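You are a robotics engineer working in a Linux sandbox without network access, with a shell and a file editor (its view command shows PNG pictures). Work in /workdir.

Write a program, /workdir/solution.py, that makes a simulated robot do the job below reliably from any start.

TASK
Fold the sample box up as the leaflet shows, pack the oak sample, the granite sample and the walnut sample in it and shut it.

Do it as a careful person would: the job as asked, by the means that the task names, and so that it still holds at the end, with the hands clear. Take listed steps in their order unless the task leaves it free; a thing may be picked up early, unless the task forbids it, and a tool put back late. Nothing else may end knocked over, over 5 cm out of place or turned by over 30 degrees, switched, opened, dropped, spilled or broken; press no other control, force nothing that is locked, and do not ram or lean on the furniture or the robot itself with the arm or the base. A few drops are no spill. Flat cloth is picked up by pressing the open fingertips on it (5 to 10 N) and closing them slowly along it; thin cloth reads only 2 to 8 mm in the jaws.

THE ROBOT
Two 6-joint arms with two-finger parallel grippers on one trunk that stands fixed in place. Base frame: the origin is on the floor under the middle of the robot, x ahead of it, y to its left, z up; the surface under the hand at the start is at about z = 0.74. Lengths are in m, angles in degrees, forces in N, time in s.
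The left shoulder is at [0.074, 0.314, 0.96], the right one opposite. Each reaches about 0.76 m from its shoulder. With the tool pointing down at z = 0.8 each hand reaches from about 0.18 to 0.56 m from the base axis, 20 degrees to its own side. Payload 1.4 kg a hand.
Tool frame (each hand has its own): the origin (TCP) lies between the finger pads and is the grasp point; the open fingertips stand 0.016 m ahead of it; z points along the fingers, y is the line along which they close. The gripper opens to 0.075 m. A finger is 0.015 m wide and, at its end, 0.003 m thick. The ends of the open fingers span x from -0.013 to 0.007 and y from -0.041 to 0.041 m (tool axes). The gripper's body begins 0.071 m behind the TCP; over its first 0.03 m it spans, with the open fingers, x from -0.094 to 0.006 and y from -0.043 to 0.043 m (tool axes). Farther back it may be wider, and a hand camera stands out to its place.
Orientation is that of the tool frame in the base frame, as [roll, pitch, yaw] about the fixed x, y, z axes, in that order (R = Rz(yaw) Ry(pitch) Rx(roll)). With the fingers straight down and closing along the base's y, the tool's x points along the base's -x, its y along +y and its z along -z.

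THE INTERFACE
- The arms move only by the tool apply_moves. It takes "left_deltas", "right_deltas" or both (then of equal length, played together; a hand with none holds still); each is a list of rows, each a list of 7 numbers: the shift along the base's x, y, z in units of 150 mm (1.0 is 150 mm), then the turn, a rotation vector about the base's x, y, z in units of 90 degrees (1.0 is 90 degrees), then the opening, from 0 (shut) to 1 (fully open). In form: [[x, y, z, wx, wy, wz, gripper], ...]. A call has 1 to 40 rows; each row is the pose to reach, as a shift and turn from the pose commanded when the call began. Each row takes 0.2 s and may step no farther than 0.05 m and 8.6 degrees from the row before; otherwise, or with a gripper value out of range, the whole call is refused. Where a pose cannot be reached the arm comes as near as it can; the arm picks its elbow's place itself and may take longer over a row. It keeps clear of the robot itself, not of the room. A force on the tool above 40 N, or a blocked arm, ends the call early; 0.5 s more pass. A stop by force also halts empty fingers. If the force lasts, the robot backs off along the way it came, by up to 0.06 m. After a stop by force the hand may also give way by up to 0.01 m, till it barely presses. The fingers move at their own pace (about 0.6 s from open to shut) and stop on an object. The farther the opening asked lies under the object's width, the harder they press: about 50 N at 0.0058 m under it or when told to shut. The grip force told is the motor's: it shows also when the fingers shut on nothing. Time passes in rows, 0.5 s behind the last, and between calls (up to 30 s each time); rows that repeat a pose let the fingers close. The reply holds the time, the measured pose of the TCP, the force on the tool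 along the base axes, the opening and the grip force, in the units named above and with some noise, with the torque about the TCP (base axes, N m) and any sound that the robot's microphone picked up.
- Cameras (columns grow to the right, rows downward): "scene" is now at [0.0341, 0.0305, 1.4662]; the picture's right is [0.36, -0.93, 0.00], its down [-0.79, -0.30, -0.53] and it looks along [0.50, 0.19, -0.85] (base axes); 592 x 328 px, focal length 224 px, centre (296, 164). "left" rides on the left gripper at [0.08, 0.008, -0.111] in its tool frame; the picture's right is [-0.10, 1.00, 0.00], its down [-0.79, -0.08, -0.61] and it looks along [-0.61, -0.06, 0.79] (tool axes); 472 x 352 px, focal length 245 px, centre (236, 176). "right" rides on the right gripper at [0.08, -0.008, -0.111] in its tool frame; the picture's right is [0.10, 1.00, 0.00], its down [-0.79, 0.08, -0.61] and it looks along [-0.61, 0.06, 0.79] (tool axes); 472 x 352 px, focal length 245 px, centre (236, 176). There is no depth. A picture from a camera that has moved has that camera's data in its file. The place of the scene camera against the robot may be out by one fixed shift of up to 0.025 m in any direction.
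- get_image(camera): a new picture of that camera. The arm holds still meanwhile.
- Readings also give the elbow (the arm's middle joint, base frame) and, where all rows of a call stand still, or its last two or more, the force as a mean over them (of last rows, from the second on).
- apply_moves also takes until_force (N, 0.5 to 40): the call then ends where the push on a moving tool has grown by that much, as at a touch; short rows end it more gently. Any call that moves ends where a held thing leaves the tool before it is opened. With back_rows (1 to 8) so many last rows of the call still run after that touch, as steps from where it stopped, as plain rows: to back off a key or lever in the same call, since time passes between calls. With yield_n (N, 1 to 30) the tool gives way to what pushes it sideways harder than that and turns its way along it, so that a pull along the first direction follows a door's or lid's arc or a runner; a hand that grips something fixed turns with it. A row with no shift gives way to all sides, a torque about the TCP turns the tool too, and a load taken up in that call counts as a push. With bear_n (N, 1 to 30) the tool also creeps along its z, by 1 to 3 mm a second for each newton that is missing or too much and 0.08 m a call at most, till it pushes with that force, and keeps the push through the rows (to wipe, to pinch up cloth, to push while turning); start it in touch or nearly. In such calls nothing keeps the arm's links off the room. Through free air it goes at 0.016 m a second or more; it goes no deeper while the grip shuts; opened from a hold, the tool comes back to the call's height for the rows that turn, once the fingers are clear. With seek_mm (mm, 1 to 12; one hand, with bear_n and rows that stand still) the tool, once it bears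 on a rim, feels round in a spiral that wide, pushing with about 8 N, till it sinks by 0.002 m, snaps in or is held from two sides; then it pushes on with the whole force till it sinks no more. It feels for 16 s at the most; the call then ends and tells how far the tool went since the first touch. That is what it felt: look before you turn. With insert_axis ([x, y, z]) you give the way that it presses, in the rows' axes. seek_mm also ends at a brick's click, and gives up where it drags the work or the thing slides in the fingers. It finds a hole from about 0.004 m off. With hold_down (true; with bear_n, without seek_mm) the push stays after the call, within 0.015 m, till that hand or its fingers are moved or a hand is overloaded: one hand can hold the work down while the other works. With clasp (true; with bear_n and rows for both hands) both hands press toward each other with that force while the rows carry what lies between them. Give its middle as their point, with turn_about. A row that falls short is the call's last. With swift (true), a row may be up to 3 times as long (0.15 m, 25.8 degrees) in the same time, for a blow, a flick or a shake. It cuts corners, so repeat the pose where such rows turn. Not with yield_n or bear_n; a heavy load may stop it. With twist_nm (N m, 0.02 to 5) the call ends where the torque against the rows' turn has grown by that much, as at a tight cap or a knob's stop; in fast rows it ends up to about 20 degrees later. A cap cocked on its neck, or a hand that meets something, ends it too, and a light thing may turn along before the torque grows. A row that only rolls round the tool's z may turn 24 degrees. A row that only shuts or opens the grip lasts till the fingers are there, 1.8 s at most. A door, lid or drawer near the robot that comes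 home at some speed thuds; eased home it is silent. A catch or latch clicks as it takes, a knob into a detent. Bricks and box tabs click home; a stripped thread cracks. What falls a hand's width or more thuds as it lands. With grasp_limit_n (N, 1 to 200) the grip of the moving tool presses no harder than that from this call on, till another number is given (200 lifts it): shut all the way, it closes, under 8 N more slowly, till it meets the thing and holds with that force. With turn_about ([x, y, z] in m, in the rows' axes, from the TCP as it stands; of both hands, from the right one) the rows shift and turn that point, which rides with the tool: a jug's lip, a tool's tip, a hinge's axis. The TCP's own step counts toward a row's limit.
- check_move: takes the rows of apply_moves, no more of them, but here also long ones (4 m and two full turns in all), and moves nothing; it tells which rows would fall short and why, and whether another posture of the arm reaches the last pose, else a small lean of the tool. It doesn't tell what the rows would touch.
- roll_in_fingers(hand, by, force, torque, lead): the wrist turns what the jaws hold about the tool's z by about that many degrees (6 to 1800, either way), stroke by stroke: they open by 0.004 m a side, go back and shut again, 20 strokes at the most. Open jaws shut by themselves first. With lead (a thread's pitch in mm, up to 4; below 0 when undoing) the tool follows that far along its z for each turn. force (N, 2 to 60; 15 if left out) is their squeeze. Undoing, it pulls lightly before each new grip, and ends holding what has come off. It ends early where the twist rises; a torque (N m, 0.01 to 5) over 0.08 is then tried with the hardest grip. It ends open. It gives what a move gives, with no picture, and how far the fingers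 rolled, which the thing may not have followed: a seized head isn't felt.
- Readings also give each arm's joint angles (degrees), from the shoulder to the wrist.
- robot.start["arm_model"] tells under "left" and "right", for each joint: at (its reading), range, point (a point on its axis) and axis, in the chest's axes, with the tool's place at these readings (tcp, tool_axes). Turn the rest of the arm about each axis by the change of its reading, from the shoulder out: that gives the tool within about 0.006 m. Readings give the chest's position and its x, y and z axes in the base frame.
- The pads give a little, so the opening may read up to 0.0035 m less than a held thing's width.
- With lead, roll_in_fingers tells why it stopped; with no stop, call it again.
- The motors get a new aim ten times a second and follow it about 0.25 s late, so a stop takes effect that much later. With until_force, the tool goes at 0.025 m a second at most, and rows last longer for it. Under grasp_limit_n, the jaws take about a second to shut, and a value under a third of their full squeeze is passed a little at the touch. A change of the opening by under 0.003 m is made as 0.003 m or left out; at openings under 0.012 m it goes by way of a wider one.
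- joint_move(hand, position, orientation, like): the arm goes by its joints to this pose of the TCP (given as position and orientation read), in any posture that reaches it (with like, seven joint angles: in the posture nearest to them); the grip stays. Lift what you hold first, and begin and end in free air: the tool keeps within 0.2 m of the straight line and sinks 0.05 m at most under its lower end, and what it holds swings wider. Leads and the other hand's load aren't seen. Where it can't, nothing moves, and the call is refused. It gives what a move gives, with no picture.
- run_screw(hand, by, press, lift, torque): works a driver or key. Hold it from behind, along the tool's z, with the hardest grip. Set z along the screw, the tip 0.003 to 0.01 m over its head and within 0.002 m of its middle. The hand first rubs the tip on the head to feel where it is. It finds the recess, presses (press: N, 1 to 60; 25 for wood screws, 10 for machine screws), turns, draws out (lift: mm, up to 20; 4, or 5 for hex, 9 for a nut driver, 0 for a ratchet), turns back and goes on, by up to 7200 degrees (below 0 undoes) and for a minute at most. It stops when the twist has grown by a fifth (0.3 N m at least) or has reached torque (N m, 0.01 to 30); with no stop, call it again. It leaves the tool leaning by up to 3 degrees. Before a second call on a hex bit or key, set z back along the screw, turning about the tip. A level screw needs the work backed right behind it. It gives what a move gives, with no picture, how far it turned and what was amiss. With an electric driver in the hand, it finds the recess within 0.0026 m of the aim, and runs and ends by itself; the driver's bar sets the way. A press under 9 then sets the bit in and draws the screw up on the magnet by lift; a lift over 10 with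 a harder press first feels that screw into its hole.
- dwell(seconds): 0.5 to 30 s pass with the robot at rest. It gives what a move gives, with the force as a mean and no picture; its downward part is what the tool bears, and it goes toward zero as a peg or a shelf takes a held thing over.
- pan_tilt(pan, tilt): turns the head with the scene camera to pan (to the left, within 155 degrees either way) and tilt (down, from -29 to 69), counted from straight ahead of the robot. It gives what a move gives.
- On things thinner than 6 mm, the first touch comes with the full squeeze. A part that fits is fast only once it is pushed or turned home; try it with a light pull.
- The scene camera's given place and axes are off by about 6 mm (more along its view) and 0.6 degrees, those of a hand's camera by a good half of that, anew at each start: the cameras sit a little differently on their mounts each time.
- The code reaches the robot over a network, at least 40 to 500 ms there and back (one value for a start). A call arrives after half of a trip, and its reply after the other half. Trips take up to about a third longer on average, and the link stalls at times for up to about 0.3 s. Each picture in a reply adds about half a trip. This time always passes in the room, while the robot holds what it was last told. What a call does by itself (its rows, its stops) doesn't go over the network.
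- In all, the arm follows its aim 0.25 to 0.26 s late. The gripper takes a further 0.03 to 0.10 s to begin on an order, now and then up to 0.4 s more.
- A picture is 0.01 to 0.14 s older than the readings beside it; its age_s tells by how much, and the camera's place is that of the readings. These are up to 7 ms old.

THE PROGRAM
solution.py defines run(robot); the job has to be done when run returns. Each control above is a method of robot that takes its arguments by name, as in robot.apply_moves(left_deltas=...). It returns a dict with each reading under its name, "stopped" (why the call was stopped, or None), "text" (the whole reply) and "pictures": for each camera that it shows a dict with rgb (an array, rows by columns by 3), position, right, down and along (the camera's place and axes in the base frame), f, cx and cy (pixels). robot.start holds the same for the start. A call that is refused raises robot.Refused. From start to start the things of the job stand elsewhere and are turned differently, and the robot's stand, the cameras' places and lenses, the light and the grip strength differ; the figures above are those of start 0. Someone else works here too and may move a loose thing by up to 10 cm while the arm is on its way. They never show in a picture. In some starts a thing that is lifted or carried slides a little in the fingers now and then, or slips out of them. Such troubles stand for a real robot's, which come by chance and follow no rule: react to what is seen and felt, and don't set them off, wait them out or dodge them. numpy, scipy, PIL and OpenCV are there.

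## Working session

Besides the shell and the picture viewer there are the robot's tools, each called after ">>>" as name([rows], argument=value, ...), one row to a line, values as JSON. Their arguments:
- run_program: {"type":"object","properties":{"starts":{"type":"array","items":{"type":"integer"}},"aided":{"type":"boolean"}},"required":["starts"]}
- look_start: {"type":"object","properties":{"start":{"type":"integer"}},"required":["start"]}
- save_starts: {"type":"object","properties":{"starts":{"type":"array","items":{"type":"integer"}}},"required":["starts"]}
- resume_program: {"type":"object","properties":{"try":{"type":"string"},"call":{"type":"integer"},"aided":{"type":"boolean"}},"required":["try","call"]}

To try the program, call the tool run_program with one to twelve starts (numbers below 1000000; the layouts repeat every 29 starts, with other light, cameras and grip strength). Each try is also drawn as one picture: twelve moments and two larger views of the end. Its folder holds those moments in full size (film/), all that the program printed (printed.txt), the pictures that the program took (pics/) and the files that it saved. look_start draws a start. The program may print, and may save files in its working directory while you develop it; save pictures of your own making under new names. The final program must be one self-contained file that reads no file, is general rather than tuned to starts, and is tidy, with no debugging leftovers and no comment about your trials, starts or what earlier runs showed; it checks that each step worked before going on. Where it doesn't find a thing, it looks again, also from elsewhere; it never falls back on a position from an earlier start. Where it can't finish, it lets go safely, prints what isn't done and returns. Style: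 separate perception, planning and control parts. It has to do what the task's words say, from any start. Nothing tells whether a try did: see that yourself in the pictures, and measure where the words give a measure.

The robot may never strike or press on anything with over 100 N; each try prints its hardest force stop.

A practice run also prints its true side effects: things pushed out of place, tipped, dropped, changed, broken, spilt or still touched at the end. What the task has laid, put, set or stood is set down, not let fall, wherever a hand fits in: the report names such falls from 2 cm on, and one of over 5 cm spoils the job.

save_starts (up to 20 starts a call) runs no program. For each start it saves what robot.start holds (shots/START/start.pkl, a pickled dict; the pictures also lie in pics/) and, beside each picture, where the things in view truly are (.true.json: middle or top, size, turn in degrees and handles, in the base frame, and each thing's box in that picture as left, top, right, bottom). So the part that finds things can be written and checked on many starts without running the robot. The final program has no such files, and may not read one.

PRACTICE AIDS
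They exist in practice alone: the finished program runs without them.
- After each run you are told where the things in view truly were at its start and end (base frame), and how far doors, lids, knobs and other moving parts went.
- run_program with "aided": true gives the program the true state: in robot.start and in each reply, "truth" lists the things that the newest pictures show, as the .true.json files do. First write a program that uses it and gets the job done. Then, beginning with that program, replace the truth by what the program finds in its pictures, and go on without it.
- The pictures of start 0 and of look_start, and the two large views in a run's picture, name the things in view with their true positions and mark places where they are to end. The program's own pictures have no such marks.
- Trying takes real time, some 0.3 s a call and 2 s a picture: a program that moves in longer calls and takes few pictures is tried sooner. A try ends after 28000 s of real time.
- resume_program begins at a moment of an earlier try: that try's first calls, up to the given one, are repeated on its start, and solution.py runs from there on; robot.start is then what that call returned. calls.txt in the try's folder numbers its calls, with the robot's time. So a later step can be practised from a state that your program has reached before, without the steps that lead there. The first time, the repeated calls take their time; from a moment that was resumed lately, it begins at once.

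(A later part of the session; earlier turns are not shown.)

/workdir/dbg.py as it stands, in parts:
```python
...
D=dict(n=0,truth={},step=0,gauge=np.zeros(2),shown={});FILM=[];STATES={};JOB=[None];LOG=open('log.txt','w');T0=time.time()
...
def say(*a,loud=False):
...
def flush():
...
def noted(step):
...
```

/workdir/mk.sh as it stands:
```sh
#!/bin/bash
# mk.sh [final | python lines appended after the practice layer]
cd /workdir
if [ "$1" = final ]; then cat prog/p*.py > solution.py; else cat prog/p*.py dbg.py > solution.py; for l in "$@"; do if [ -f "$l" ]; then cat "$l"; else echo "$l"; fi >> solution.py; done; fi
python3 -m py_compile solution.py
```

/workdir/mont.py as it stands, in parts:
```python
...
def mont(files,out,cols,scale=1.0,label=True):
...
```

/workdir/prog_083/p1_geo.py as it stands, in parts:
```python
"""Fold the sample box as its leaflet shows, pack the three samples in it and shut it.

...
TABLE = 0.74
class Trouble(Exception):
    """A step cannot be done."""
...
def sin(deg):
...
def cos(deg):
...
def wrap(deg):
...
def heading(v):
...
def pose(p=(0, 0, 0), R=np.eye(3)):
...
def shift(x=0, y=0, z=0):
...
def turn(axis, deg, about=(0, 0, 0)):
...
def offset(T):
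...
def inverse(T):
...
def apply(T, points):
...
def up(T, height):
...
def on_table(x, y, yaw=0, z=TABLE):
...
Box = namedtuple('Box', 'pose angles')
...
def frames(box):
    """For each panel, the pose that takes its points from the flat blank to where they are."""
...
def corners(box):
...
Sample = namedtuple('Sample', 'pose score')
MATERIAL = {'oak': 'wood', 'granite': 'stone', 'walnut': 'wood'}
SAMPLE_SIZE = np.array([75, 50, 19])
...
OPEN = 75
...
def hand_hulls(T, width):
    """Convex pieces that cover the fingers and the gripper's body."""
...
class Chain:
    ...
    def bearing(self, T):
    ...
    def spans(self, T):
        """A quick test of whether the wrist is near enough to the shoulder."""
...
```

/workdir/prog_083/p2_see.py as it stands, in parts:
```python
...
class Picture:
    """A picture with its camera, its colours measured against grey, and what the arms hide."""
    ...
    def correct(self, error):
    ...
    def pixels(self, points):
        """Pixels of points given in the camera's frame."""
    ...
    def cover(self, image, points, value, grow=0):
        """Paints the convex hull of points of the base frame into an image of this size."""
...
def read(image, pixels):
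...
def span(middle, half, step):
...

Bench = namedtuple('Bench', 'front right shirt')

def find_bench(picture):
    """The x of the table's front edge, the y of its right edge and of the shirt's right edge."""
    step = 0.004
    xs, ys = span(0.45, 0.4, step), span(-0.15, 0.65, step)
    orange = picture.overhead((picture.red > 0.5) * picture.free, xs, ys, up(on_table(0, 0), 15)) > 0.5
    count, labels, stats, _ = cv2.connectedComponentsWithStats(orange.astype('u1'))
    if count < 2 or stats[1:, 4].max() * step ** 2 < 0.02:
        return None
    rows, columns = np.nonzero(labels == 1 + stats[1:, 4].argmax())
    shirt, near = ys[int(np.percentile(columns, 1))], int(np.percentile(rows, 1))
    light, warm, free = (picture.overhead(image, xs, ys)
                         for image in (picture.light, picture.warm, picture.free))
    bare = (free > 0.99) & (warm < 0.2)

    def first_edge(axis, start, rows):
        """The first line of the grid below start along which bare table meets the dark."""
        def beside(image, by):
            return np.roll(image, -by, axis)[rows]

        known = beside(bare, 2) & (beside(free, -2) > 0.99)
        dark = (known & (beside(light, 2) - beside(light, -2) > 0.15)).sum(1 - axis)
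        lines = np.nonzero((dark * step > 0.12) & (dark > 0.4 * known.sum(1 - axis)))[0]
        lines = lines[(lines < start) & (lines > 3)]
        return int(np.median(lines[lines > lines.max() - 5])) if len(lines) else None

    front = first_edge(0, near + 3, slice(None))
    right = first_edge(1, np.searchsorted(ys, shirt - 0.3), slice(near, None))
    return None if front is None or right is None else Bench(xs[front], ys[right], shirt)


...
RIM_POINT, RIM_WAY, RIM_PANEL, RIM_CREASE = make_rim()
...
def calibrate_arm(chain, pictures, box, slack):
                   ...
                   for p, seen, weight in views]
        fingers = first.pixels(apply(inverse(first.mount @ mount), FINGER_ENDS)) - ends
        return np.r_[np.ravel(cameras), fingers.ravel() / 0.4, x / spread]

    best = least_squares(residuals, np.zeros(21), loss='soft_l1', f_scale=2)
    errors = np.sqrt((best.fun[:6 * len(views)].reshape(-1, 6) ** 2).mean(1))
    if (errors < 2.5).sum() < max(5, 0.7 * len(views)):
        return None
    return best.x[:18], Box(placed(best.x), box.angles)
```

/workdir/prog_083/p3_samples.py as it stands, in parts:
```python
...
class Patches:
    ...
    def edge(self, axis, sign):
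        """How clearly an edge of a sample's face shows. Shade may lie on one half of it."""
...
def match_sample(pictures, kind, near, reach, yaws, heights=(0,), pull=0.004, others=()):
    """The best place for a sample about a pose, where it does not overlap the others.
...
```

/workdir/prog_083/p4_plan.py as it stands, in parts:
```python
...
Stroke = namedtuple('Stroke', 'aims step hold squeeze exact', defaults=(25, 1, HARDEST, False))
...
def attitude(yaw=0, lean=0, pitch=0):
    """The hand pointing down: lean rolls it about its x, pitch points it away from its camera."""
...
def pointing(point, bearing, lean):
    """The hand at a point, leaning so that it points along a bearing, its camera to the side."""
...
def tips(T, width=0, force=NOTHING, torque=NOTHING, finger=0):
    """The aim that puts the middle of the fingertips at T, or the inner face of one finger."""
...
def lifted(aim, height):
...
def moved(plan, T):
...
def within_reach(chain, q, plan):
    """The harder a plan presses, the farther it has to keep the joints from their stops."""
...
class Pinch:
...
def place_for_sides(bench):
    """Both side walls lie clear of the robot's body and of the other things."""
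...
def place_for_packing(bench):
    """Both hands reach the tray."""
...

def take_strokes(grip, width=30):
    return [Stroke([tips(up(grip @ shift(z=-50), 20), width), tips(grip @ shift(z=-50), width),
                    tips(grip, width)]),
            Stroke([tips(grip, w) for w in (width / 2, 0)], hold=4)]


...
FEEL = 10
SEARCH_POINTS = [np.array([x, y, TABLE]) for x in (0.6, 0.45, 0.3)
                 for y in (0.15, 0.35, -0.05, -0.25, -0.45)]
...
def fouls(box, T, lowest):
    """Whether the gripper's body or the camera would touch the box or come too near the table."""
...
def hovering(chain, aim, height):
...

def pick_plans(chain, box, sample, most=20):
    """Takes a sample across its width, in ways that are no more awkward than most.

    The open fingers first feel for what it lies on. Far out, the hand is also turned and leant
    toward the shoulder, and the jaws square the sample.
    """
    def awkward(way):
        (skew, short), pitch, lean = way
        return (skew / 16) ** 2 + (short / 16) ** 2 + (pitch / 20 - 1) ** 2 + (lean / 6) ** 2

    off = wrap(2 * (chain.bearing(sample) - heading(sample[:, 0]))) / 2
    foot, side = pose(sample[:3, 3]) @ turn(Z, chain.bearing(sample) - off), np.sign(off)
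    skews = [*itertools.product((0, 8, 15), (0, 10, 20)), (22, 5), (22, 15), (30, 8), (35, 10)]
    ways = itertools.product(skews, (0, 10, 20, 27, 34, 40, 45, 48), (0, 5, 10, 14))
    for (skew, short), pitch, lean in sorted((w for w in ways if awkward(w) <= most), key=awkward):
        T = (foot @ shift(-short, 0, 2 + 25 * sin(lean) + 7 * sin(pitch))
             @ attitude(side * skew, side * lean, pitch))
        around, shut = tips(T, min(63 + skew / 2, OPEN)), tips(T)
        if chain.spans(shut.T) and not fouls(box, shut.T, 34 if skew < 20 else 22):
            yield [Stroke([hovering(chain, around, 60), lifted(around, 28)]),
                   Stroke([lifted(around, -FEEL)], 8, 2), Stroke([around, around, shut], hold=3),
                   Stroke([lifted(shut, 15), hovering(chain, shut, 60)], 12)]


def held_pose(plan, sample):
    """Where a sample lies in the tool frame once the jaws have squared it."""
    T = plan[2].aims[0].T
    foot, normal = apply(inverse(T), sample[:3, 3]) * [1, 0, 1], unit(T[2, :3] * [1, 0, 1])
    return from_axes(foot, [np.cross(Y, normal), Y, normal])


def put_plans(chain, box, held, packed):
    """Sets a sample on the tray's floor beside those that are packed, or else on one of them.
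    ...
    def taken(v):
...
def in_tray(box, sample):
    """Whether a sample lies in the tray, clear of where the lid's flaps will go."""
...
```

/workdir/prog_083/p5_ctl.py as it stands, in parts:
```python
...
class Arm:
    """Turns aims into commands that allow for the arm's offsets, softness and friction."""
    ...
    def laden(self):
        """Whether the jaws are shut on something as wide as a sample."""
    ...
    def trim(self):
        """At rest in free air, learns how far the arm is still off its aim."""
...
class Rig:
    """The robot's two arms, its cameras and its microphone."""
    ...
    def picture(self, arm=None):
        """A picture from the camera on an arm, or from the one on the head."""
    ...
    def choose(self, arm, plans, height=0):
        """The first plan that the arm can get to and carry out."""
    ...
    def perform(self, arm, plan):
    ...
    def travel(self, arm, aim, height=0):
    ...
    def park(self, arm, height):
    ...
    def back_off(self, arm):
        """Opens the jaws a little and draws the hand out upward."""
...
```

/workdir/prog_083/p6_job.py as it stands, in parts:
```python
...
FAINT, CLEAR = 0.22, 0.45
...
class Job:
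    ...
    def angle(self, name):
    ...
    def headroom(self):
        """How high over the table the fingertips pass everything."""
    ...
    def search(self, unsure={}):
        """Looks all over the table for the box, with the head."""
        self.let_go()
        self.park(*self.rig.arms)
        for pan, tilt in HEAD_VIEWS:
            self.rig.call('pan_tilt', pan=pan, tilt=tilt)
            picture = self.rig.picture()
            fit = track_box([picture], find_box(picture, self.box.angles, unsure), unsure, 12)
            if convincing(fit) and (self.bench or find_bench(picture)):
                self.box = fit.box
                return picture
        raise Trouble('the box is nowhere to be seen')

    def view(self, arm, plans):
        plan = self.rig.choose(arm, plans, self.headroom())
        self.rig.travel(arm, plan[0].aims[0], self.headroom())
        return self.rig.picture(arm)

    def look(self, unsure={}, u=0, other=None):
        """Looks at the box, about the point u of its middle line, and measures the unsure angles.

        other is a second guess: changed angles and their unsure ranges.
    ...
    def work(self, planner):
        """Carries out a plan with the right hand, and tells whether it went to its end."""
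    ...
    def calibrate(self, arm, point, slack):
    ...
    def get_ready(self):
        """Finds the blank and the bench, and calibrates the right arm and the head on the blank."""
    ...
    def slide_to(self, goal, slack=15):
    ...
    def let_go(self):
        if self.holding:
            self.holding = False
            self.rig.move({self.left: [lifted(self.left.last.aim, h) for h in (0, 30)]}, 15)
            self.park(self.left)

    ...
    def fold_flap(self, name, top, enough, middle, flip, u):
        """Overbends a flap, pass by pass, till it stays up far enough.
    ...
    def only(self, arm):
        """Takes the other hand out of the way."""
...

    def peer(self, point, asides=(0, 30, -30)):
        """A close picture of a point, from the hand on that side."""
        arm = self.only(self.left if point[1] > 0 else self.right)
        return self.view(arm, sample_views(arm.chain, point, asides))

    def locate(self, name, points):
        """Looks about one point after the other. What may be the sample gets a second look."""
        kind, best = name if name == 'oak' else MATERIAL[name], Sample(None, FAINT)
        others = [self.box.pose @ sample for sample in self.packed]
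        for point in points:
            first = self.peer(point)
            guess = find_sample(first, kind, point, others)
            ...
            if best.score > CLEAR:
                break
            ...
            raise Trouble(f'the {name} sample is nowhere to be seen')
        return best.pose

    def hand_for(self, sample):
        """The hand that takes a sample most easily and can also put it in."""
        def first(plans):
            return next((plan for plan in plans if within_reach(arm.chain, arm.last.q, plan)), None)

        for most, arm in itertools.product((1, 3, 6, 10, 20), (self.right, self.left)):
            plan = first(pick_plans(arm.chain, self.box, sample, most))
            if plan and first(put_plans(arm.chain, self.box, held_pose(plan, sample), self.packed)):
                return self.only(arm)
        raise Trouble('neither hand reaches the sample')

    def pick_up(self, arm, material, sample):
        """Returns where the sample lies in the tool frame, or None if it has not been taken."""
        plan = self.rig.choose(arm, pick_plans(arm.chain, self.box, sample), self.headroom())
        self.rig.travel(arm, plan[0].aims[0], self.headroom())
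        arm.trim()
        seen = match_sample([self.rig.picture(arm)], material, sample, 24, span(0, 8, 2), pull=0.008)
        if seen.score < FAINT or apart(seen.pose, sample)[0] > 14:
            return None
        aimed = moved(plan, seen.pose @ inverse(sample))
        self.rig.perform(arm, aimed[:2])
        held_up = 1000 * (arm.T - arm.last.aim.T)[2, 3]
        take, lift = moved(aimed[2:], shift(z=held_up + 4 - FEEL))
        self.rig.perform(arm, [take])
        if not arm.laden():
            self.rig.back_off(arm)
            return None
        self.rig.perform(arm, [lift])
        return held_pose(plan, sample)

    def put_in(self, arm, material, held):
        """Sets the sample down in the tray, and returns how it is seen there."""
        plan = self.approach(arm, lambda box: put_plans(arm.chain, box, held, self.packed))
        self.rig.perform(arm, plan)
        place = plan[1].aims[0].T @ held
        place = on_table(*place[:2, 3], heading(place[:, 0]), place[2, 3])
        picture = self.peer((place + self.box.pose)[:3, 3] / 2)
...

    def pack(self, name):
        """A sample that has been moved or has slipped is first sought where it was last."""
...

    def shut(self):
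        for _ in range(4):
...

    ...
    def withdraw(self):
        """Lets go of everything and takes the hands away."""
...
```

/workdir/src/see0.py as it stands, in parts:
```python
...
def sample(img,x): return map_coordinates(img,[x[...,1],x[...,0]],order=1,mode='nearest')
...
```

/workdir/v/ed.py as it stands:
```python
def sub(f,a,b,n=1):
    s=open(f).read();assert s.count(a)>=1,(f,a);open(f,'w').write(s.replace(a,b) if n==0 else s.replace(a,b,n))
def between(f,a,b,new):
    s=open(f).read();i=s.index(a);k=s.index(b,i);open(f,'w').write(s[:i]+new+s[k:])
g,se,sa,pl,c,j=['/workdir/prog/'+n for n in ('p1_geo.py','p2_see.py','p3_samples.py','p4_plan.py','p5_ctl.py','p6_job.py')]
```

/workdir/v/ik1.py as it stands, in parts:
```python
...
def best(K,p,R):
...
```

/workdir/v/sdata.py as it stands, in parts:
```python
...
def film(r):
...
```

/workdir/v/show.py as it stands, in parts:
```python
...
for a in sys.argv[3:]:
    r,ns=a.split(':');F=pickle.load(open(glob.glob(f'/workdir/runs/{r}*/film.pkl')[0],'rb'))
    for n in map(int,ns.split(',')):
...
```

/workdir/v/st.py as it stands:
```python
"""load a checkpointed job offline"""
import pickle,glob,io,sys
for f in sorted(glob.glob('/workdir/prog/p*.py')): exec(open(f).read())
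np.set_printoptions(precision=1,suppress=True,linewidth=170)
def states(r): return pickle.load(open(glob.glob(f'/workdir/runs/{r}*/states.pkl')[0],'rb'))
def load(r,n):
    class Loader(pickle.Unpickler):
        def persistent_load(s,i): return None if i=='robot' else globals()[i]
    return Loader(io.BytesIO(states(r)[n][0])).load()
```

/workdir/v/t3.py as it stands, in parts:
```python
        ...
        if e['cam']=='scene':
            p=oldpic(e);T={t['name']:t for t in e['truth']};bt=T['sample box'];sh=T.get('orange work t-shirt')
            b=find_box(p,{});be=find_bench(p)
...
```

View /workdir/v/a.png

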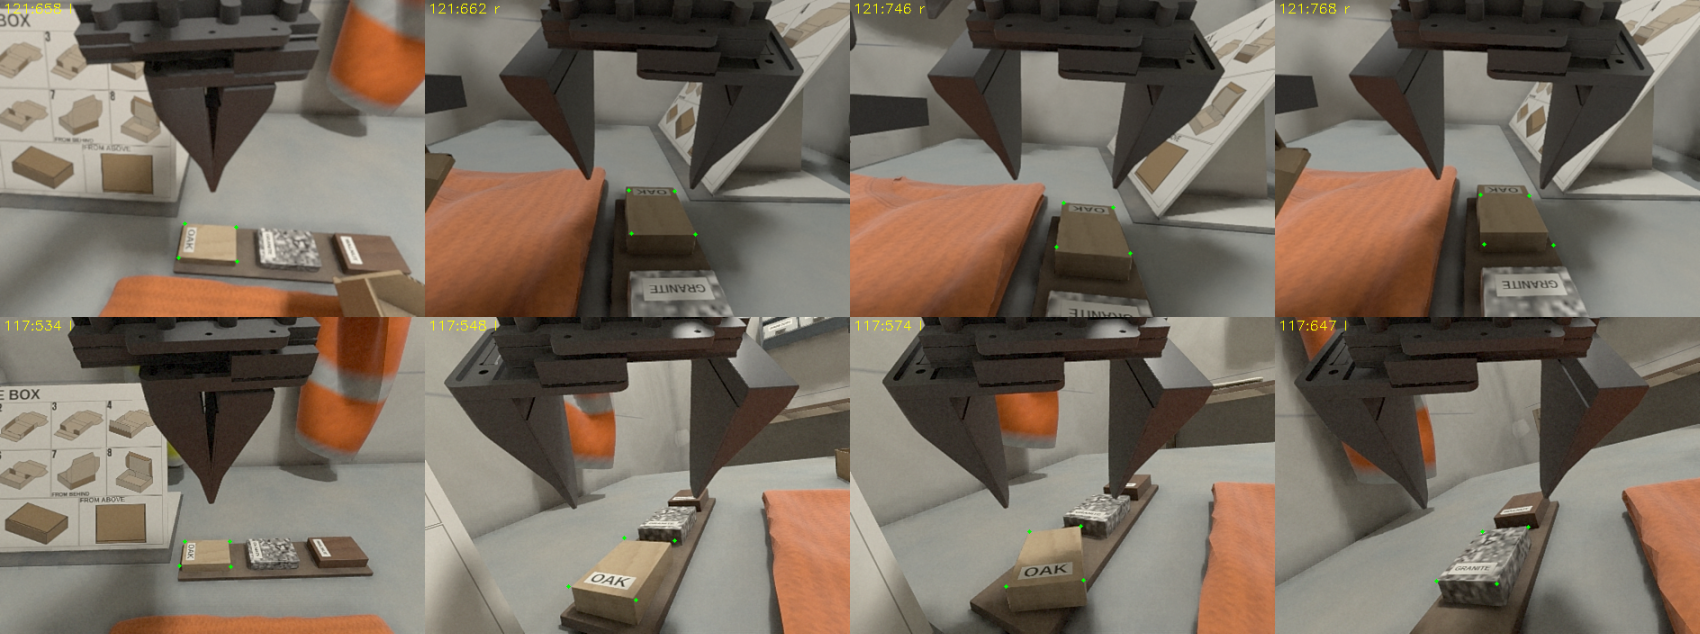

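```bash
cd /workdir; cat > v/t15.py <<'P'
exec(open('/workdir/v/st.py').read())
import json
def truth(s):
    out={}
    for f in glob.glob(f'/workdir/shots/{s}/pics/*.true.json'):
        d=json.load(open(f));d=d if isinstance(d,list) else d.get('things',d)
        out.update({t['name']:t for t in d})
    return out
def ways_for(chain,sample,lim=20):
    off = wrap(2 * (chain.bearing(sample) - heading(sample[:, 0]))) / 2
    box=Box(on_table(.35,-.6,90),{})
    q=np.radians([0,30,70,60,90,0])
    for plan in pick_plans(chain,box,sample,lim):
        if within_reach(chain,q,plan):
            T=plan[2].aims[0].T;R=inverse(sample)@T
            return f"sk{abs(wrap(2*(heading(R[:,1])-90))/2):.0f} p{np.degrees(np.arccos(-T[2,2])):.0f} l{abs(np.degrees(np.arcsin(T[2,1]))):.0f} s{abs(apply(R,[0,0,.016])[0]*1000):.0f}"
    return '-'
if __name__=='__main__':
  for s in range(29):
    st=pickle.load(open(f'/workdir/shots/{s}/start.pkl','rb'));t=truth(s);arms=[Arm(n,st) for n in ('left','right')]
    o=f'{s:2}'
    for n in ('oak','granite','walnut'):
        x=t.get(n+' sample')
        if not x: o+=' | ?';continue
        S=on_table(*x['centre'][:2],x['yaw']+90,TABLE+.009)
        o+=f" | {S[0,3]:.2f} {S[1,3]:5.2f} {wrap(2*x['yaw'])/2:3.0f} "+' / '.join(ways_for(a.chain,S) for a in arms)
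    print(o)
P
python3 v/t15.py
```

```text
 0 | 0.59  0.39  -5 sk8 p27 l0 s0 / - | 0.59  0.28  -5 sk8 p20 l0 s0 / - | 0.58  0.17  -5 sk8 p27 l0 s0 / -
 1 | 0.68  0.13   0 sk35 p45 l5 s10 / - | 0.68  0.03   0 sk35 p47 l14 s10 / - | 0.68 -0.08   0 - / sk30 p46 l10 s8
 2 | 0.66  0.14   2 sk22 p45 l5 s5 / - | 0.66  0.03   2 sk22 p46 l10 s15 / - | 0.67 -0.08   2 - / sk35 p45 l5 s10
 3 | 0.55  0.23  -2 sk0 p20 l0 s0 / - | 0.55  0.12  -2 sk0 p20 l0 s0 / sk15 p40 l5 s10 | 0.54  0.01  -2 sk8 p27 l0 s0 / sk8 p34 l0 s0
 4 | 0.58  0.24   2 sk0 p20 l0 s0 / - | 0.58  0.13   2 sk8 p27 l0 s0 / sk30 p46 l10 s8 | 0.59  0.03   2 sk8 p34 l5 s0 / sk15 p40 l5 s0
 5 | 0.53  0.08  -1 sk0 p20 l0 s0 / sk8 p40 l0 s0 | 0.53 -0.02  -1 sk8 p27 l0 s0 / sk0 p27 l0 s0 | 0.53 -0.13  -1 sk15 p40 l0 s10 / sk0 p20 l0 s0
 6 | 0.57  0.27   0 sk0 p20 l0 s0 / - | 0.57  0.17   0 sk0 p20 l0 s0 / sk22 p47 l14 s15 | 0.57  0.06   0 sk8 p34 l0 s0 / sk8 p40 l5 s10
 7 | 0.65  0.15   1 sk22 p40 l5 s5 / - | 0.65  0.04   1 sk30 p45 l5 s8 / sk35 p47 l14 s10 | 0.66 -0.07   1 - / sk30 p45 l5 s8
 8 | 0.53  0.28   3 sk0 p20 l0 s0 / - | 0.54  0.17   3 sk0 p20 l0 s0 / sk22 p45 l5 s15 | 0.54  0.06   3 sk0 p20 l0 s0 / sk8 p40 l0 s10
 9 | 0.61  0.02  18 sk8 p40 l0 s0 / sk35 p45 l5 s10 | 0.58  0.12  18 sk0 p27 l0 s0 / sk35 p46 l10 s10 | 0.55  0.22  18 sk0 p20 l0 s0 / -
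10 | 0.59  0.28  -7 sk0 p21 l5 s0 / - | 0.58  0.17  -7 sk0 p21 l5 s0 / - | 0.57  0.07  -7 sk8 p34 l0 s0 / sk15 p40 l0 s0
11 | 0.53 -0.06  -2 sk0 p34 l5 s0 / sk0 p20 l0 s0 | 0.53  0.04  -2 sk0 p27 l0 s0 / sk8 p34 l0 s0 | 0.54  0.15  -2 sk0 p20 l0 s0 / sk22 p45 l0 s5
12 | 0.56  0.23  -2 sk0 p20 l0 s0 / - | 0.56  0.12  -2 sk0 p20 l0 s0 / sk22 p45 l0 s5 | 0.55  0.01  -2 sk8 p34 l0 s0 / sk8 p34 l0 s0
13 | 0.56  0.13   6 sk0 p20 l0 s0 / sk22 p45 l5 s5 | 0.57  0.02   6 sk8 p34 l0 s0 / sk8 p40 l5 s0 | 0.58 -0.08   6 sk15 p40 l5 s10 / sk8 p27 l5 s0
14 | 0.59  0.13 -10 sk8 p21 l5 s0 / sk22 p45 l5 s15 | 0.57  0.03 -10 sk8 p34 l5 s0 / sk8 p34 l0 s10 | 0.55 -0.07 -10 sk15 p40 l5 s0 / sk0 p20 l0 s0
15 | 0.56  0.19   8 sk0 p20 l0 s0 / - | 0.57  0.08   8 sk8 p27 l0 s0 / sk22 p45 l5 s5 | 0.59 -0.02   8 sk15 p40 l0 s0 / sk15 p34 l5 s10
16 | 0.57  0.18   0 sk0 p20 l0 s0 / - | 0.57  0.07   0 sk8 p34 l0 s0 / sk15 p40 l5 s0 | 0.57 -0.04   0 sk15 p40 l0 s0 / sk8 p34 l0 s0
17 | 0.63  0.29  -2 sk22 p27 l5 s5 / - | 0.62  0.18  -2 sk15 p34 l5 s0 / - | 0.62  0.08  -2 sk15 p40 l5 s0 / sk22 p46 l10 s15
18 | 0.57  0.26   6 sk0 p20 l0 s0 / - | 0.58  0.16   6 sk0 p27 l0 s0 / - | 0.59  0.05   6 sk0 p34 l5 s0 / sk22 p45 l5 s5
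19 | 0.56  0.14  -3 sk0 p20 l0 s0 / sk22 p45 l5 s5 | 0.56  0.03  -3 sk8 p34 l0 s0 / sk8 p40 l0 s0 | 0.55 -0.07  -3 sk8 p40 l5 s0 / sk0 p27 l0 s0
20 | 0.57  0.22  -1 sk0 p20 l0 s0 / - | 0.57  0.11  -1 sk8 p27 l0 s0 / sk22 p45 l5 s5 | 0.57  0.01  -1 sk8 p40 l0 s0 / sk8 p40 l0 s0
21 | 0.53  0.19   1 sk0 p20 l0 s0 / sk22 p46 l10 s15 | 0.53  0.09   1 sk0 p20 l0 s0 / sk8 p40 l0 s10 | 0.53 -0.02   1 sk0 p34 l0 s0 / sk0 p27 l0 s0
22 | 0.60  0.28 -12 sk8 p27 l0 s0 / - | 0.58  0.18 -12 sk0 p21 l5 s0 / - | 0.56  0.07 -12 sk0 p21 l5 s0 / sk8 p40 l0 s0
23 | 0.54  0.18  -1 sk0 p20 l0 s0 / sk22 p46 l10 s5 | 0.54  0.07  -1 sk0 p20 l0 s0 / sk8 p40 l0 s0 | 0.54 -0.03  -1 sk8 p34 l0 s0 / sk0 p27 l0 s0
24 | 0.58  0.23   1 sk0 p20 l0 s0 / - | 0.58  0.12   1 sk8 p27 l0 s0 / sk30 p45 l5 s8 | 0.58  0.02   1 sk8 p40 l0 s0 / sk8 p40 l5 s0
25 | 0.56  0.18  -2 sk0 p20 l0 s0 / - | 0.56  0.08  -2 sk8 p27 l0 s0 / sk15 p40 l0 s10 | 0.56 -0.03  -2 sk8 p40 l0 s0 / sk0 p34 l0 s0
26 | 0.57  0.19  10 sk0 p20 l0 s0 / - | 0.59  0.08  10 sk8 p34 l0 s0 / sk30 p45 l5 s8 | 0.61 -0.02  10 sk8 p40 l5 s10 / sk22 p40 l5 s5
27 | 0.59  0.23   0 sk8 p27 l0 s0 / - | 0.59  0.12   0 sk8 p34 l0 s0 / sk22 p46 l10 s15 | 0.59  0.02   0 sk15 p40 l0 s0 / sk15 p40 l5 s0
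28 | 0.53  0.25   1 sk0 p20 l0 s0 / - | 0.53  0.14   1 sk0 p20 l0 s0 / sk15 p40 l5 s10 | 0.53  0.04   1 sk0 p20 l0 s0 / sk8 p34 l0 s0
```

```bash
cd /workdir && python3 - <<'P'
exec(open('/workdir/v/ed.py').read())
between(pl,"def pick_plans(","def held_pose","""def pick_plans(chain, box, sample, most=9):
    \"\"\"Takes a sample across its width, in ways that are no more awkward than most.

    The open fingers first feel for what it lies on. Far out, the hand is turned toward the
    shoulder: it comes down by the sample's end, slides along its near side, and the jaws square it.
    \"\"\"
    def awkward(way):
        (skew, short), pitch, lean = way
        return (skew / 16) ** 2 + (short / 16) ** 2 + (pitch / 20 - 1) ** 2 + (lean / 6) ** 2

    off = wrap(2 * (chain.bearing(sample) - heading(sample[:, 0]))) / 2
    foot, side = pose(sample[:3, 3]) @ turn(Z, chain.bearing(sample) - off), np.sign(off)
    skews = [*itertools.product((0, 8, 15), (0, 10, 20)), (22, 5), (22, 12), (30, 6)]
    ways = itertools.product(skews, (0, 10, 20, 27, 34, 40, 45, 48), (0, 5, 10))
    for (skew, short), pitch, lean in sorted((w for w in ways if awkward(w) <= most), key=awkward):
        def jaws(width, along=0, across=0):
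            height = 2 + 25 * sin(lean) + 7 * sin(pitch)
            return tips(foot @ shift(along - short, side * across, height)
                        @ attitude(side * skew, side * lean, pitch), width)

        shut, way_in = jaws(0), [jaws(min(66 + skew, OPEN))] * 2
        if skew > 20:
            back, snug = 48 - short - 37.5 * sin(skew), 37.5 * cos(skew) - 6 * sin(skew) - 25
            way_in = [jaws(OPEN, -back, -5), jaws(OPEN, -back, snug), jaws(OPEN, 0, snug)]
        if chain.spans(shut.T) and not fouls(box, shut.T, 34 if skew < 20 else 22):
            yield [Stroke([hovering(chain, way_in[0], 60), lifted(way_in[0], 28)]),
                   Stroke([lifted(way_in[0], -FEEL)], 8, 2),
                   Stroke([*way_in, *way_in[-1:] * 2, shut], 6, 3),
                   Stroke([lifted(shut, 15), hovering(chain, shut, 60)], 12)]


def draw_plans(chain, sample):
    \"\"\"Presses on a sample that lies too far out, and draws it a little toward the shoulder.\"\"\"
    inward = chain.inward(sample)
    end = np.sign(inward @ sample[:3, 0])
    point = apply(sample, [0.016 * end, 0, SAMPLE_SIZE[2] / 1000]) + 0.006 * inward
    for lean in (35, 42, 48, 53):
        first, last = (pointing(point + by * inward, chain.bearing(sample), lean) for by in (0, 0.026))
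        yield [Stroke([hovering(chain, tips(first), 60), tips(up(first, 18))]),
               Stroke([tips(first), tips(first, force=-6 * Z)], 6, 2),
               Stroke([tips(last, force=3 * inward - 6 * Z)], 4, 3),
               Stroke([tips(last), hovering(chain, tips(last), 60)], 12)]


""")
sub(pl,"T = plan[2].aims[0].T\n    foot","T = plan[2].aims[-1].T\n    foot")
between(j,"    def hand_for(","    def put_in(","""    def hand_for(self, sample):
        \"\"\"The hand that takes a sample most easily and can also put it in, if there is one.\"\"\"
        def first(plans):
            return next((plan for plan in plans if within_reach(arm.chain, arm.last.q, plan)), None)

        for most, arm in itertools.product((1, 3, 6, 9), (self.right, self.left)):
            plan = first(pick_plans(arm.chain, self.box, sample, most))
            if plan and first(put_plans(arm.chain, self.box, held_pose(plan, sample), self.packed)):
                return arm
        return None

    def draw_near(self, arm, sample):
        plan = self.rig.choose(arm, draw_plans(arm.chain, sample), self.headroom())
        self.rig.travel(arm, plan[0].aims[0], self.headroom())
        self.rig.perform(arm, plan)

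    def pick_up(self, arm, material, sample):
        \"\"\"Returns where the sample lies in the tool frame, or None if it has not been taken.\"\"\"
        plan = self.rig.choose(arm, pick_plans(arm.chain, self.box, sample), self.headroom())
        self.rig.travel(arm, plan[0].aims[0], self.headroom())
        arm.trim()
        seen = match_sample([self.rig.picture(arm)], material, sample, 20, span(0, 6, 2), span(3, 12, 3))
        if seen.score < FAINT or np.linalg.norm((seen.pose - sample)[:2, 3]) > 0.017:
            return None
        aimed = moved(plan, seen.pose @ inverse(sample))
        self.rig.perform(arm, aimed[:2])
        held_up = 1000 * (arm.T - arm.last.aim.T)[2, 3]
        take, lift = moved(aimed[2:], shift(z=held_up + 4 - FEEL))
        self.rig.perform(arm, [take])
        if not arm.laden():
            self.rig.back_off(arm)
            return None
        self.rig.perform(arm, [lift])
        return held_pose(plan, sample)

""")
between(j,"    def pack(self","    def shut(","""    def fetch(self, material, sample):
        \"\"\"Takes a sample to the tray, or at least nearer. Returns what is then known of it.\"\"\"
        able = self.hand_for(sample)
        arm = self.only(able or self.nearer_hand(sample[:3, 3]))
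        try:
            if not able:
                self.draw_near(arm, sample)
            elif (held := self.pick_up(arm, material, sample)) is not None:
                return self.put_in(arm, material, held)
        except Halted:
            sample = arm.T
            self.rig.back_off(arm)
            self.park(self.left)
            self.look({'back': (0, 60)}, 40)
        return Sample(sample, 0)

    def pack(self, name):
        \"\"\"A sample that has been moved or has slipped is first sought where it was last.\"\"\"
        last = []
        for _ in range(7):
            sample = self.locate(name, last + SEARCH_POINTS)
            if not in_tray(self.box, sample.pose):
                sample = self.fetch(MATERIAL[name], sample.pose)
            if sample.score >= FAINT and in_tray(self.box, sample.pose):
                self.packed.append(inverse(self.box.pose) @ sample.pose)
                return
            last = [np.r_[sample.pose[:2, 3], TABLE]]
        raise Trouble(f'the {name} sample does not get into the tray')

""")
sub(j,"        return best.pose\n","        return best\n")
sub(j,"""    def peer(self, point, asides=(0, 30, -30)):
        \"\"\"A close picture of a point, from the hand on that side.\"\"\"
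        arm = self.only(self.left if point[1] > 0 else self.right)
""","""    def nearer_hand(self, point):
        return self.left if point[1] > 0 else self.right

    def peer(self, point, asides=(0, 30, -30)):
        \"\"\"A close picture of a point.\"\"\"
        arm = self.only(self.nearer_hand(point))
""")
P
cat > v/s7.py <<'P'
exec(open('/workdir/v/st.py').read())
def pic(f):
    p=Picture(f['raw'],f['grey']);p.T=f['T']
    for (T,w,joints),name in zip(f['hands'],('left','right')):
        for hull in hand_hulls(T,w*1000): p.cover(p.free,hull,0,3)
    return p
if __name__=='__main__':
  for r in sys.argv[1:]:
    F=pickle.load(open(glob.glob(f'/workdir/runs/{r}*/film.pkl')[0],'rb'))
    for f in F:
        for n,kind,near,reach,S in f.get('samples',[]):
            if reach==24 and near[2,3]>.745:
                S=match_sample([pic(f)],kind,near,20,span(0,6,2),span(3,12,3))
                print(r,f['n'],f['cam'],kind,round(S.score,2),(S.pose-near)[:3,3]*1000,round(offset(inverse(near)@S.pose)[5]),'z',round(S.pose[2,3]*1000-740))
P
python3 v/s7.py 084_start117 084_start121 084_start125 082; python3 v/t15.py | sed -n '2,3p;8p;18p'
```

```text
084_start117 548 left wood 0.68 [ 5. -4. -6.] 0 z 9
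084_start117 574 left wood 0.6 [ 4.7 -4.2  0. ] 0 z 9
084_start117 647 left stone 0.59 [2.  0.9 3. ] 4 z 12
084_start121 662 right wood 0.69 [-1.1  2.  12. ] 2 z 21
084_start121 673 right wood 0.7 [ 2.  2. 12.] 0 z 21
084_start121 684 right wood 0.69 [ 2.  1. 12.] 0 z 21
084_start121 695 right wood 0.7 [ 2.  2. 12.] 0 z 21
084_start121 706 right wood 0.72 [ 2.  2. 12.] 0 z 21
084_start121 717 right wood 0.7 [ 2.  2. 12.] 0 z 21
084_start121 728 right wood 0.7 [ 0.  1. 12.] 0 z 21
084_start121 746 right wood 0.73 [3.  1.1 6. ] 2 z 21
084_start121 757 right wood 0.71 [ 1.  2. 12.] 0 z 21
084_start121 768 right wood 0.7 [ 0.  2. 12.] 0 z 21
084_start121 804 right stone 0.77 [-2. -3.  3.] 0 z 18
084_start121 847 right wood 0.58 [-4.  9. -9.] 0 z 6
084_start125 587 left wood 0.66 [ 8.2 -2.6  0. ] 6 z 9
084_start125 623 left stone 0.64 [ 4.4 -0.8 -6. ] -2 z 9
084_start125 654 left wood 0.67 [ 0.3 -4.1 -3. ] 0 z 6
082 742 left wood 0.66 [-5.2 -2.7  6. ] 0 z 15
082 767 left stone 0.7 [ 0.9 -1.1  0. ] 2 z 15
082 792 left wood 0.79 [ 2.9 -6.1 -3. ] 2 z 12
 1 | 0.68  0.13   0 sk30 p46 l10 s29 / - | 0.68  0.03   0 - / - | 0.68 -0.08   0 - / -
 2 | 0.66  0.14   2 sk15 p41 l10 s10 / - | 0.66  0.03   2 sk30 p46 l10 s29 / - | 0.67 -0.08   2 - / sk30 p46 l10 s29
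 7 | 0.65  0.15   1 sk22 p45 l5 s34 / - | 0.65  0.04   1 sk30 p45 l5 s29 / - | 0.66 -0.07   1 - / sk30 p45 l5 s29
17 | 0.63  0.29  -2 sk8 p22 l10 s0 / - | 0.62  0.18  -2 sk15 p34 l5 s0 / - | 0.62  0.08  -2 sk15 p40 l5 s0 / sk30 p46 l10 s29
```

```bash
cd /workdir; cat exp/x4.py; for s in 117 121 125; do grep -c pinch runs/084_start$s/log.txt; done; grep -v "^\[[0-9]*\]     \|track\|hover" runs/084_start121/log.txt | cut -c1-130 | sed -n 1,75p
```

```text
def run(robot):
    job=JOB[0]=Job(Rig(robot));rig=job.rig
    job.box=Box(on_table(0.4,-0.9),{})
    rig.park(job.right,150);rig.picture()
    rig.call('pan_tilt',pan=10,tilt=45);rig.picture()
    def peer(arm,pt,aside=(0,)):
        plan=next(p for p in sample_views(arm.chain,pt,aside) if within_reach(arm.chain,arm.last.q,p))
        rig.travel(arm,plan[0].aims[0],150);rig.picture(arm);FILM[-1]['point']=pt
    rig.picture(job.left);rig.picture(job.right)
    for i in (1,0,2): peer(job.left,SEARCH_POINTS[i])
    peer(job.left,np.array([*D['truth']['granite sample']['centre'][:2],TABLE]),(30,-30))
    for name in SAMPLES:
        t=D['truth'][name+' sample'];S=on_table(*t['centre'][:2],t['yaw']+90,t['foot_top_z'][0])
        for most,arm in itertools.product((1,3,6,10,20),(job.right,job.left)):
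            plan=next((p for p in pick_plans(arm.chain,job.box,S,most) if within_reach(arm.chain,arm.last.q,p)),None)
            if plan: break
        else: print('no plan',name);continue
        print(name,arm.name,most,end='; ')
        rig.park(job.left if arm is job.right else job.right,150)
        rig.travel(arm,plan[0].aims[0],150);rig.picture(arm);FILM[-1].update(point=S[:3,3],hover=name)
    pickle.dump(FILM,open('film.pkl','wb'))
23
32
27
[0] STEP 0 finding the blank 0s
[4] search at 0.368 -0.355 9 off [29.5  6.2] -0.5 t0
[25] calibration 10 [ 0.   0.   0.7  0.9 -2.7 -2.1  1.7 -0.   2.1  0.3 -0.2  0.   2.  -0.4 -2.1 -0.2  0.1 -0.1]
[27] search at 0.367 -0.355 10 off [29.4  6.1] -0.5 t0
[27] bench [ 178. -614. -130.] gauge [-4.6  5. ] head [-29.3  -8.   -9.2]
[27] STEP 1 folding up the far side 47s
[27] pinch ('side', -1) 0->50 anchor 18
[39] look at 0.333 -0.356 10 off [-1.1 -0.6] 0.3 t0 S- 5/4
[39] pinch ('side', -1) 0->50 anchor 18
[51] look at 0.333 -0.346 10 off [-1.2 -0.2] 0.6 t0 S- 14/14
[51] pinch ('side', -1) 14->64 anchor 22
[63] look at 0.335 -0.336 8 off [-1.2  0.4] 0.3 t0 S- 19/20
[63] pinch ('side', -1) 19->70 anchor 24
[75] look at 0.338 -0.326 6 off [-1.   0.1] 0.3 t0 S- 24/27
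[75] pinch ('side', -1) 24->132 anchor 25
[87] look at 0.344 -0.311 3 off [-0.5  0.4] 0.9 t0 S- 53/53
[87] pinch ('side', -1) 53->132 anchor 40
[99] look at 0.345 -0.309 3 off [-0.8  0.5] 0.7 t0 S- 68/68
[113] look at 0.381 -0.484 47 off [ 0.4 -2.3] 0.3 t0
[113] pinch ('side', -1) 68->157 anchor 52
[125] look at 0.379 -0.481 47 off [ 0.4 -2.6] 0.8 t0 S- 77/77
[125] pinch ('side', -1) 77->157 anchor 59
[137] look at 0.377 -0.478 47 off [ 0.5 -2.4] 0.9 t0 S- 80/80 FE- -3/-2 BE- -2/-2
[137] pinch ('side', -1) 80->159 anchor 62
[149] look at 0.376 -0.476 47 off [ 0.2 -2.4] 0.8 t0 S- 83/83
[149] pinch ('side', -1) 83->161 anchor 64
[161] look at 0.375 -0.475 47 off [ 0.2 -1.8] 0.6 t0 S- 86/85 FE- -8/-7 BE- -8/-7
[161] STEP 2 folding up the near side 473s
[161] pinch ('side', 1) 0->50 anchor 18
[173] look at 0.375 -0.475 47 off [ 0.1 -2.2] 0.7 t0 S+ 4/6
[173] pinch ('side', 1) 0->50 anchor 18
[185] look at 0.379 -0.479 47 off [ 0.1 -3. ] -0.1 t0 S+ 12/15
[185] pinch ('side', 1) 12->61 anchor 22
[197] look at 0.387 -0.484 47 off [ 0.4 -2.4] 0.4 t0 S+ 20/22
[197] pinch ('side', 1) 20->72 anchor 24
[209] look at 0.395 -0.490 48 off [ 1.3 -2.6] 0.8 t0 S+ 26/28
[209] pinch ('side', 1) 26->132 anchor 26
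[215] says: stopped in row 1 (right hand): the force on the tool passed its limit at 40 N (the readings are from after the stop); 
[226] look at 0.396 -0.492 48 off [ 1.  -2.6] 0.0 t0
[226] pinch ('side', 1) 27->133 anchor 26
[238] look at 0.399 -0.493 48 off [ 1.2 -2.8] 0.1 t0 S+ 60/62
[238] pinch ('side', 1) 60->157 anchor 45
[250] look at 0.399 -0.493 48 off [ 0.6 -2.4] -0.0 t0 S+ 73/74
[250] pinch ('side', 1) 73->157 anchor 56
[262] look at 0.401 -0.495 48 off [ 1.  -2.3] 0.1 t0 S+ 78/80 FE+ -3/-4 BE+ -3/-4
[262] pinch ('side', 1) 78->159 anchor 60
[274] look at 0.403 -0.497 48 off [ 1.5 -2.5] 0.1 t0 S+ 83/83 FE+ -7/-7 BE+ -6/-7
[274] STEP 3 folding in the front ears 806s
[288] look at 0.367 -0.473 75 off [-0.  -2.2] 0.4 t0
[308] calibration 9 [-0.3  0.7  0.4  3.2  0.9 -3.1  1.5 -5.5  0.   0.2 -1.2  0.1  0.5  3.4  3.  -0.2 -0.1  0.3]
[314] look at 0.368 -0.473 76 off [ 0.2 -1.5] 0.7 t0
[330] look at 0.370 -0.474 76 off [ 0.4 -2.4] 1.1 t0 FE+ 92/88
[342] look at 0.369 -0.474 76 off [-0.4 -2.4] 0.9 t0 FE+ 92/88 FE- 90/-7
[342] STEP 4 rolling over the front wall 973s
[356] look at 0.370 -0.492 78 off [-0.3 -3. ] 0.4 t0 FR 57/0 S+ 81/80 S- 82/83 FE- 91/89
[370] look at 0.371 -0.492 79 off [ 1.1 -2.5] 0.5 t0 FR 41/48 TO 42/44
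[390] look at 0.373 -0.492 79 off [ 2.1 -3.2] 0.7 t0 FR 89/40 TO 90/79 IN 90/1 S+ 87/89 S- 91/89
[390] STEP 5 locking the front wall 1146s
[395] says: heard: click, click
[404] look at 0.373 -0.492 79 off [ 2.4 -3.1] 0.8 t0 FR 91/90 TO 91/89 IN 90/100
[404] STEP 6 folding in the back ears 1186s
[420] look at 0.361 -0.471 75 off [ 1.5 -3.8] 1.2 t0 IN 90/91
[436] look at 0.362 -0.470 75 off [-0.2 -1.7] 0.4 t0 BE+ 83/85
[448] look at 0.362 -0.469 75 off [ 0.5 -2.3] 0.3 t0 FE+ 85/90 S- 92/91 BE- 86/86
[448] STEP 7 folding up the back wall 1320s
[465] look at 0.375 -0.456 75 off [ 0.7 -1. ] 0.3 t38 BA 38/38 FE+ 85/90 BE- 86/88
[465] STEP 8 folding the wings and the tuck flap 1447s
[479] look at 0.364 -0.468 75 off [ 0.9 -0.6] 0.5 t37 FE+ 84/90
[479] pinch ('wing', 1) 0->50 anchor 27
[491] look at 0.363 -0.467 74 off [ 1.5 -0.2] 1.1 t37 FR 85/89 FE+ 85/90 W+ 12/16
[491] pinch ('wing', 1) 12->73 anchor 31
[503] look at 0.364 -0.469 73 off [ 1.4 -0.4] 0.6 t36 FR 85/89 FE+ 85/90 W+ 26/29
[503] pinch ('wing', 1) 26->132 anchor 34
[515] look at 0.364 -0.469 73 off [ 1.5 -0.3] 0.6 t36 FR 85/89 FE+ 85/90 W+ 62/63
[515] pinch ('wing', 1) 62->166 anchor 51
```

```bash
cd /workdir; python3 - <<'P'
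exec(open('/workdir/v/t15.py').read().split("if __name__")[0])
for s in range(29):
    t=truth(s);b=t['sample box'];sh=t.get('orange work t-shirt')
    if not sh: print(s,'no shirt');continue
    c=t.get('sample box front wall') or t.get('sample box inner wall');yaw=heading(np.array(b['centre'][:2])-c['centre'][:2]) if c else b['yaw']+90
    B=Box(on_table(*b['centre'][:2],yaw),{});P=np.concatenate([np.linspace(a,b_,20) for p in corners(B) for a,b_ in zip(p,np.roll(p,1,0))])
    m=sh['centre'];ok=np.abs(P[:,0]-m[0])<.1
    print(s,np.round(b['centre'],4),round(yaw),'gap',round(1000*(m[1]-.157-P[ok,1].max())),[(n[11:],x['now']) for n,x in t.items() if abs(x.get('now',0))>.05],end=' | ')
sys.path.insert(0,'/workdir')
from mont import mont
F=pickle.load(open(glob.glob('/workdir/runs/084_start116/film.pkl')[0],'rb'));ims=[]
for f in F:
    p=Picture(f['raw'],f['grey']);p.T=f['T'];q=apply(inverse(p.T),[0.30,0.075,.745]);u,v=p.pixels(q)
    if 40<u<430 and 40<v<310 and q[2]<.42 and f['cam']!='scene':
        i=(255*(f['raw']['rgb'][...,::-1]/255.)**0.7).astype('u1');w=int(14/q[2])
        ims.append(cv2.resize(cv2.getRectSubPix(i,(2*w,2*w),(float(u),float(v))),(300,300),interpolation=cv2.INTER_CUBIC)[::-1,::-1].copy());cv2.putText(ims[-1],str(f['n']),(3,14),0,.5,(0,255,255))
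mont(ims[:10],'/workdir/v/a.png',5,1)
P
```

```text
0 [ 0.4 -0.1  0.7] -7 gap -14 [('left front ear', 1.6), ('left side', 0.1)] | 1 [ 0.5 -0.3  0.7] -12 gap 47 [] | 2 [ 0.5 -0.3  0.7] -37 gap 22 [] | 3 [ 0.4 -0.3  0.7] -20 gap 92 [] | 4 [ 0.5 -0.2  0.7] 10 gap 60 [] | 5 no shirt
6 [ 0.4 -0.2  0.7] -25 gap 20 [] | 7 no shirt
8 [ 0.4 -0.2  0.7] -18 gap 23 [] | 9 no shirt
10 [ 0.4 -0.2  0.7] -25 gap 89 [] | 11 [ 0.4 -0.3  0.7] 9 gap 97 [] | 12 [ 0.4 -0.3  0.7] -19 gap 109 [] | 13 [ 0.4 -0.3  0.7] 10 gap 100 [] | 14 no shirt
15 [ 0.4 -0.2  0.7] -7 gap 22 [] | 16 [ 0.5 -0.3  0.7] -19 gap 10 [] | 17 [ 0.5 -0.1  0.7] -30 gap 7 [] | 18 [ 0.5 -0.2  0.7] -35 gap 20 [] | 19 no shirt
20 no shirt
21 [ 0.4 -0.4  0.7] -23 gap 104 [] | 22 [ 0.4 -0.2  0.7] -36 gap 78 [] | 23 no shirt
24 no shirt
25 no shirt
26 [ 0.4 -0.3  0.7] -2 gap 83 [] | 27 [ 0.4 -0.3  0.7] -10 gap 114 [] | 28 no shirt
```

View /workdir/v/a.png

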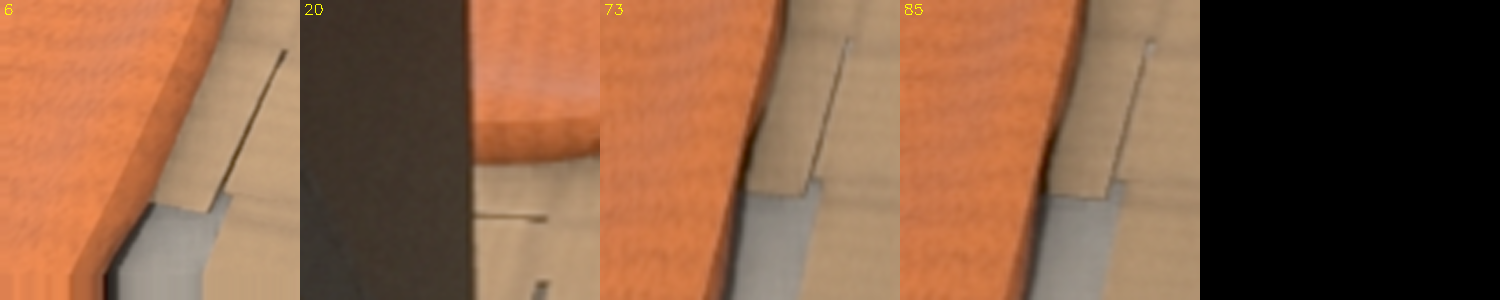

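```bash
cd /workdir && python3 - <<'P'
exec(open('/workdir/v/ed.py').read())
sub(se,"Bench = namedtuple('Bench', 'front right shirt')","Bench = namedtuple('Bench', 'front right shirt shirt_front shirt_back')")
sub(se,"""    \"\"\"The x of the table's front edge, the y of its right edge and of the shirt's right edge.\"\"\"""","""    \"\"\"Where the table's front and right edges lie, and the right, front and back of the shirt.\"\"\"""")
sub(se,"""    shirt, near = ys[int(np.percentile(columns, 1))], int(np.percentile(rows, 1))
""","""    shirt, (near, far) = ys[int(np.percentile(columns, 1))], np.percentile(rows, [1, 99]).astype(int)
""")
sub(se,"""    return None if front is None or right is None else Bench(xs[front], ys[right], shirt)
""","""    if front is None or right is None:
        return None
    return Bench(xs[front], ys[right], shirt, xs[near], xs[far])


def under_shirt(box, bench):
    \"\"\"The point of the blank's rim that lies deepest under the shirt's edge, or None.\"\"\"
    placed = frames(box)[RIM_PANEL]
    points = np.einsum('nij,nj->ni', placed[:, :3, :3], RIM_POINT) + placed[:, :3, 3]
    x, y, z = points.T
    under = (x > bench.shirt_front) & (x < bench.shirt_back) & (y > bench.shirt) & (z < TABLE + 0.01)
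    return points[under][y[under].argmax()] if under.any() else None
""")
sub(pl,"""def take_strokes(""","""def pin_plans(chain, bench, point):
    \"\"\"Presses the shirt on the table beside a point, with the open fingertips.\"\"\"
    x = np.clip(point[0], bench.shirt_front + 0.05, bench.shirt_back - 0.05)
    for pitch in (20, 10, 30):
        T = on_table(x, point[1] + 0.03) @ shift(z=8) @ attitude(-90, 0, pitch)
        yield [Stroke([tips(up(T, 70), 60), tips(up(T, 25), 60), tips(T, 60, -10 * Z)], 15)]


def take_strokes(""")
sub(j,"""            self.let_go()
            planner = drag_plans if self.angle('floor') > 10 else slide_plans
            if self.work(lambda box: planner(box, goal)):
                self.box = Box(goal, self.box.angles)
            self.look()
        raise Trouble('the box does not slide to its place')
""","""            self.let_go()
            self.pin_shirt()
            planner = drag_plans if self.angle('floor') > 10 else slide_plans
            if self.work(lambda box: planner(box, goal)):
                self.box = Box(goal, self.box.angles)
            self.let_go()
            self.look()
        raise Trouble('the box does not slide to its place')

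    def pin_shirt(self):
        \"\"\"Keeps a blank that lies under the shirt's edge from taking the shirt along.\"\"\"
        point = under_shirt(self.box, self.bench)
        if point is not None:
            self.park(self.right)
            plan = self.rig.choose(self.left, pin_plans(self.left.chain, self.bench, point))
            self.rig.travel(self.left, plan[0].aims[0], self.headroom())
            self.holding = True
            self.rig.perform(self.left, plan)
""")
sub(j,"for h in (0, 30)]}, 15)","for h in (0, 40)]}, 15)")
P
cat > exp/x6.py <<'P'
def run(robot):
    job=JOB[0]=Job(Rig(robot));rig=job.rig
    try:
        job.get_ready()
        if job.bench.shirt>0:
            D['step']=1
            job.fold_flap(('side', -1), 132, 56, 0, -1, 0)
            say('under',under_shirt(job.box,job.bench),f'{time.time()-T0:.0f}s',loud=True)
            job.slide_to(place_for_sides(job.bench), 25);job.withdraw();rig.picture()
        else:
            job.park(job.right)
            real=job.box;job.box=Box(on_table(real.pose[0,3]-.05,real.pose[1,3]+.07,85),{})
            pictures=[]
            r=None
            try:
                job.box=real;r=job.calibrate(job.left,apply(real.pose,[-0.05,0.1,0]),0.7)
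            except Trouble as e: say('cal',e)
            say('left calibrated',r is not None,loud=True)
            if r: job.left.correct(r[0])
            job.box=Box(place_for_packing(job.bench)@shift(-60),{})
            job.approach=lambda arm,planner:(lambda plan:(rig.travel(arm,plan[0].aims[0],job.headroom()),plan)[1])(rig.choose(arm,planner(job.box),job.headroom()))
            job.look=lambda *a,**k:None
            D['step']=10
            for name in MATERIAL: noted(lambda:job.pack(name))();say('packed',name,loud=True)
            rig.picture()
    except Trouble as e: say('GAVE UP',e,loud=True)
    except Late: say('LATE',loud=True)
    finally: flush();print(f'{time.time()-T0:.0f}s')
P
python3 v/mock.py 2>&1 | tail -2; ./mk.sh "LIMIT=[1500,1500]" exp/x6.py
```

```text
  File "<string>", line 9, in load
TypeError: Bench.__new__() missing 2 required positional arguments: 'shirt_front' and 'shirt_back'
```

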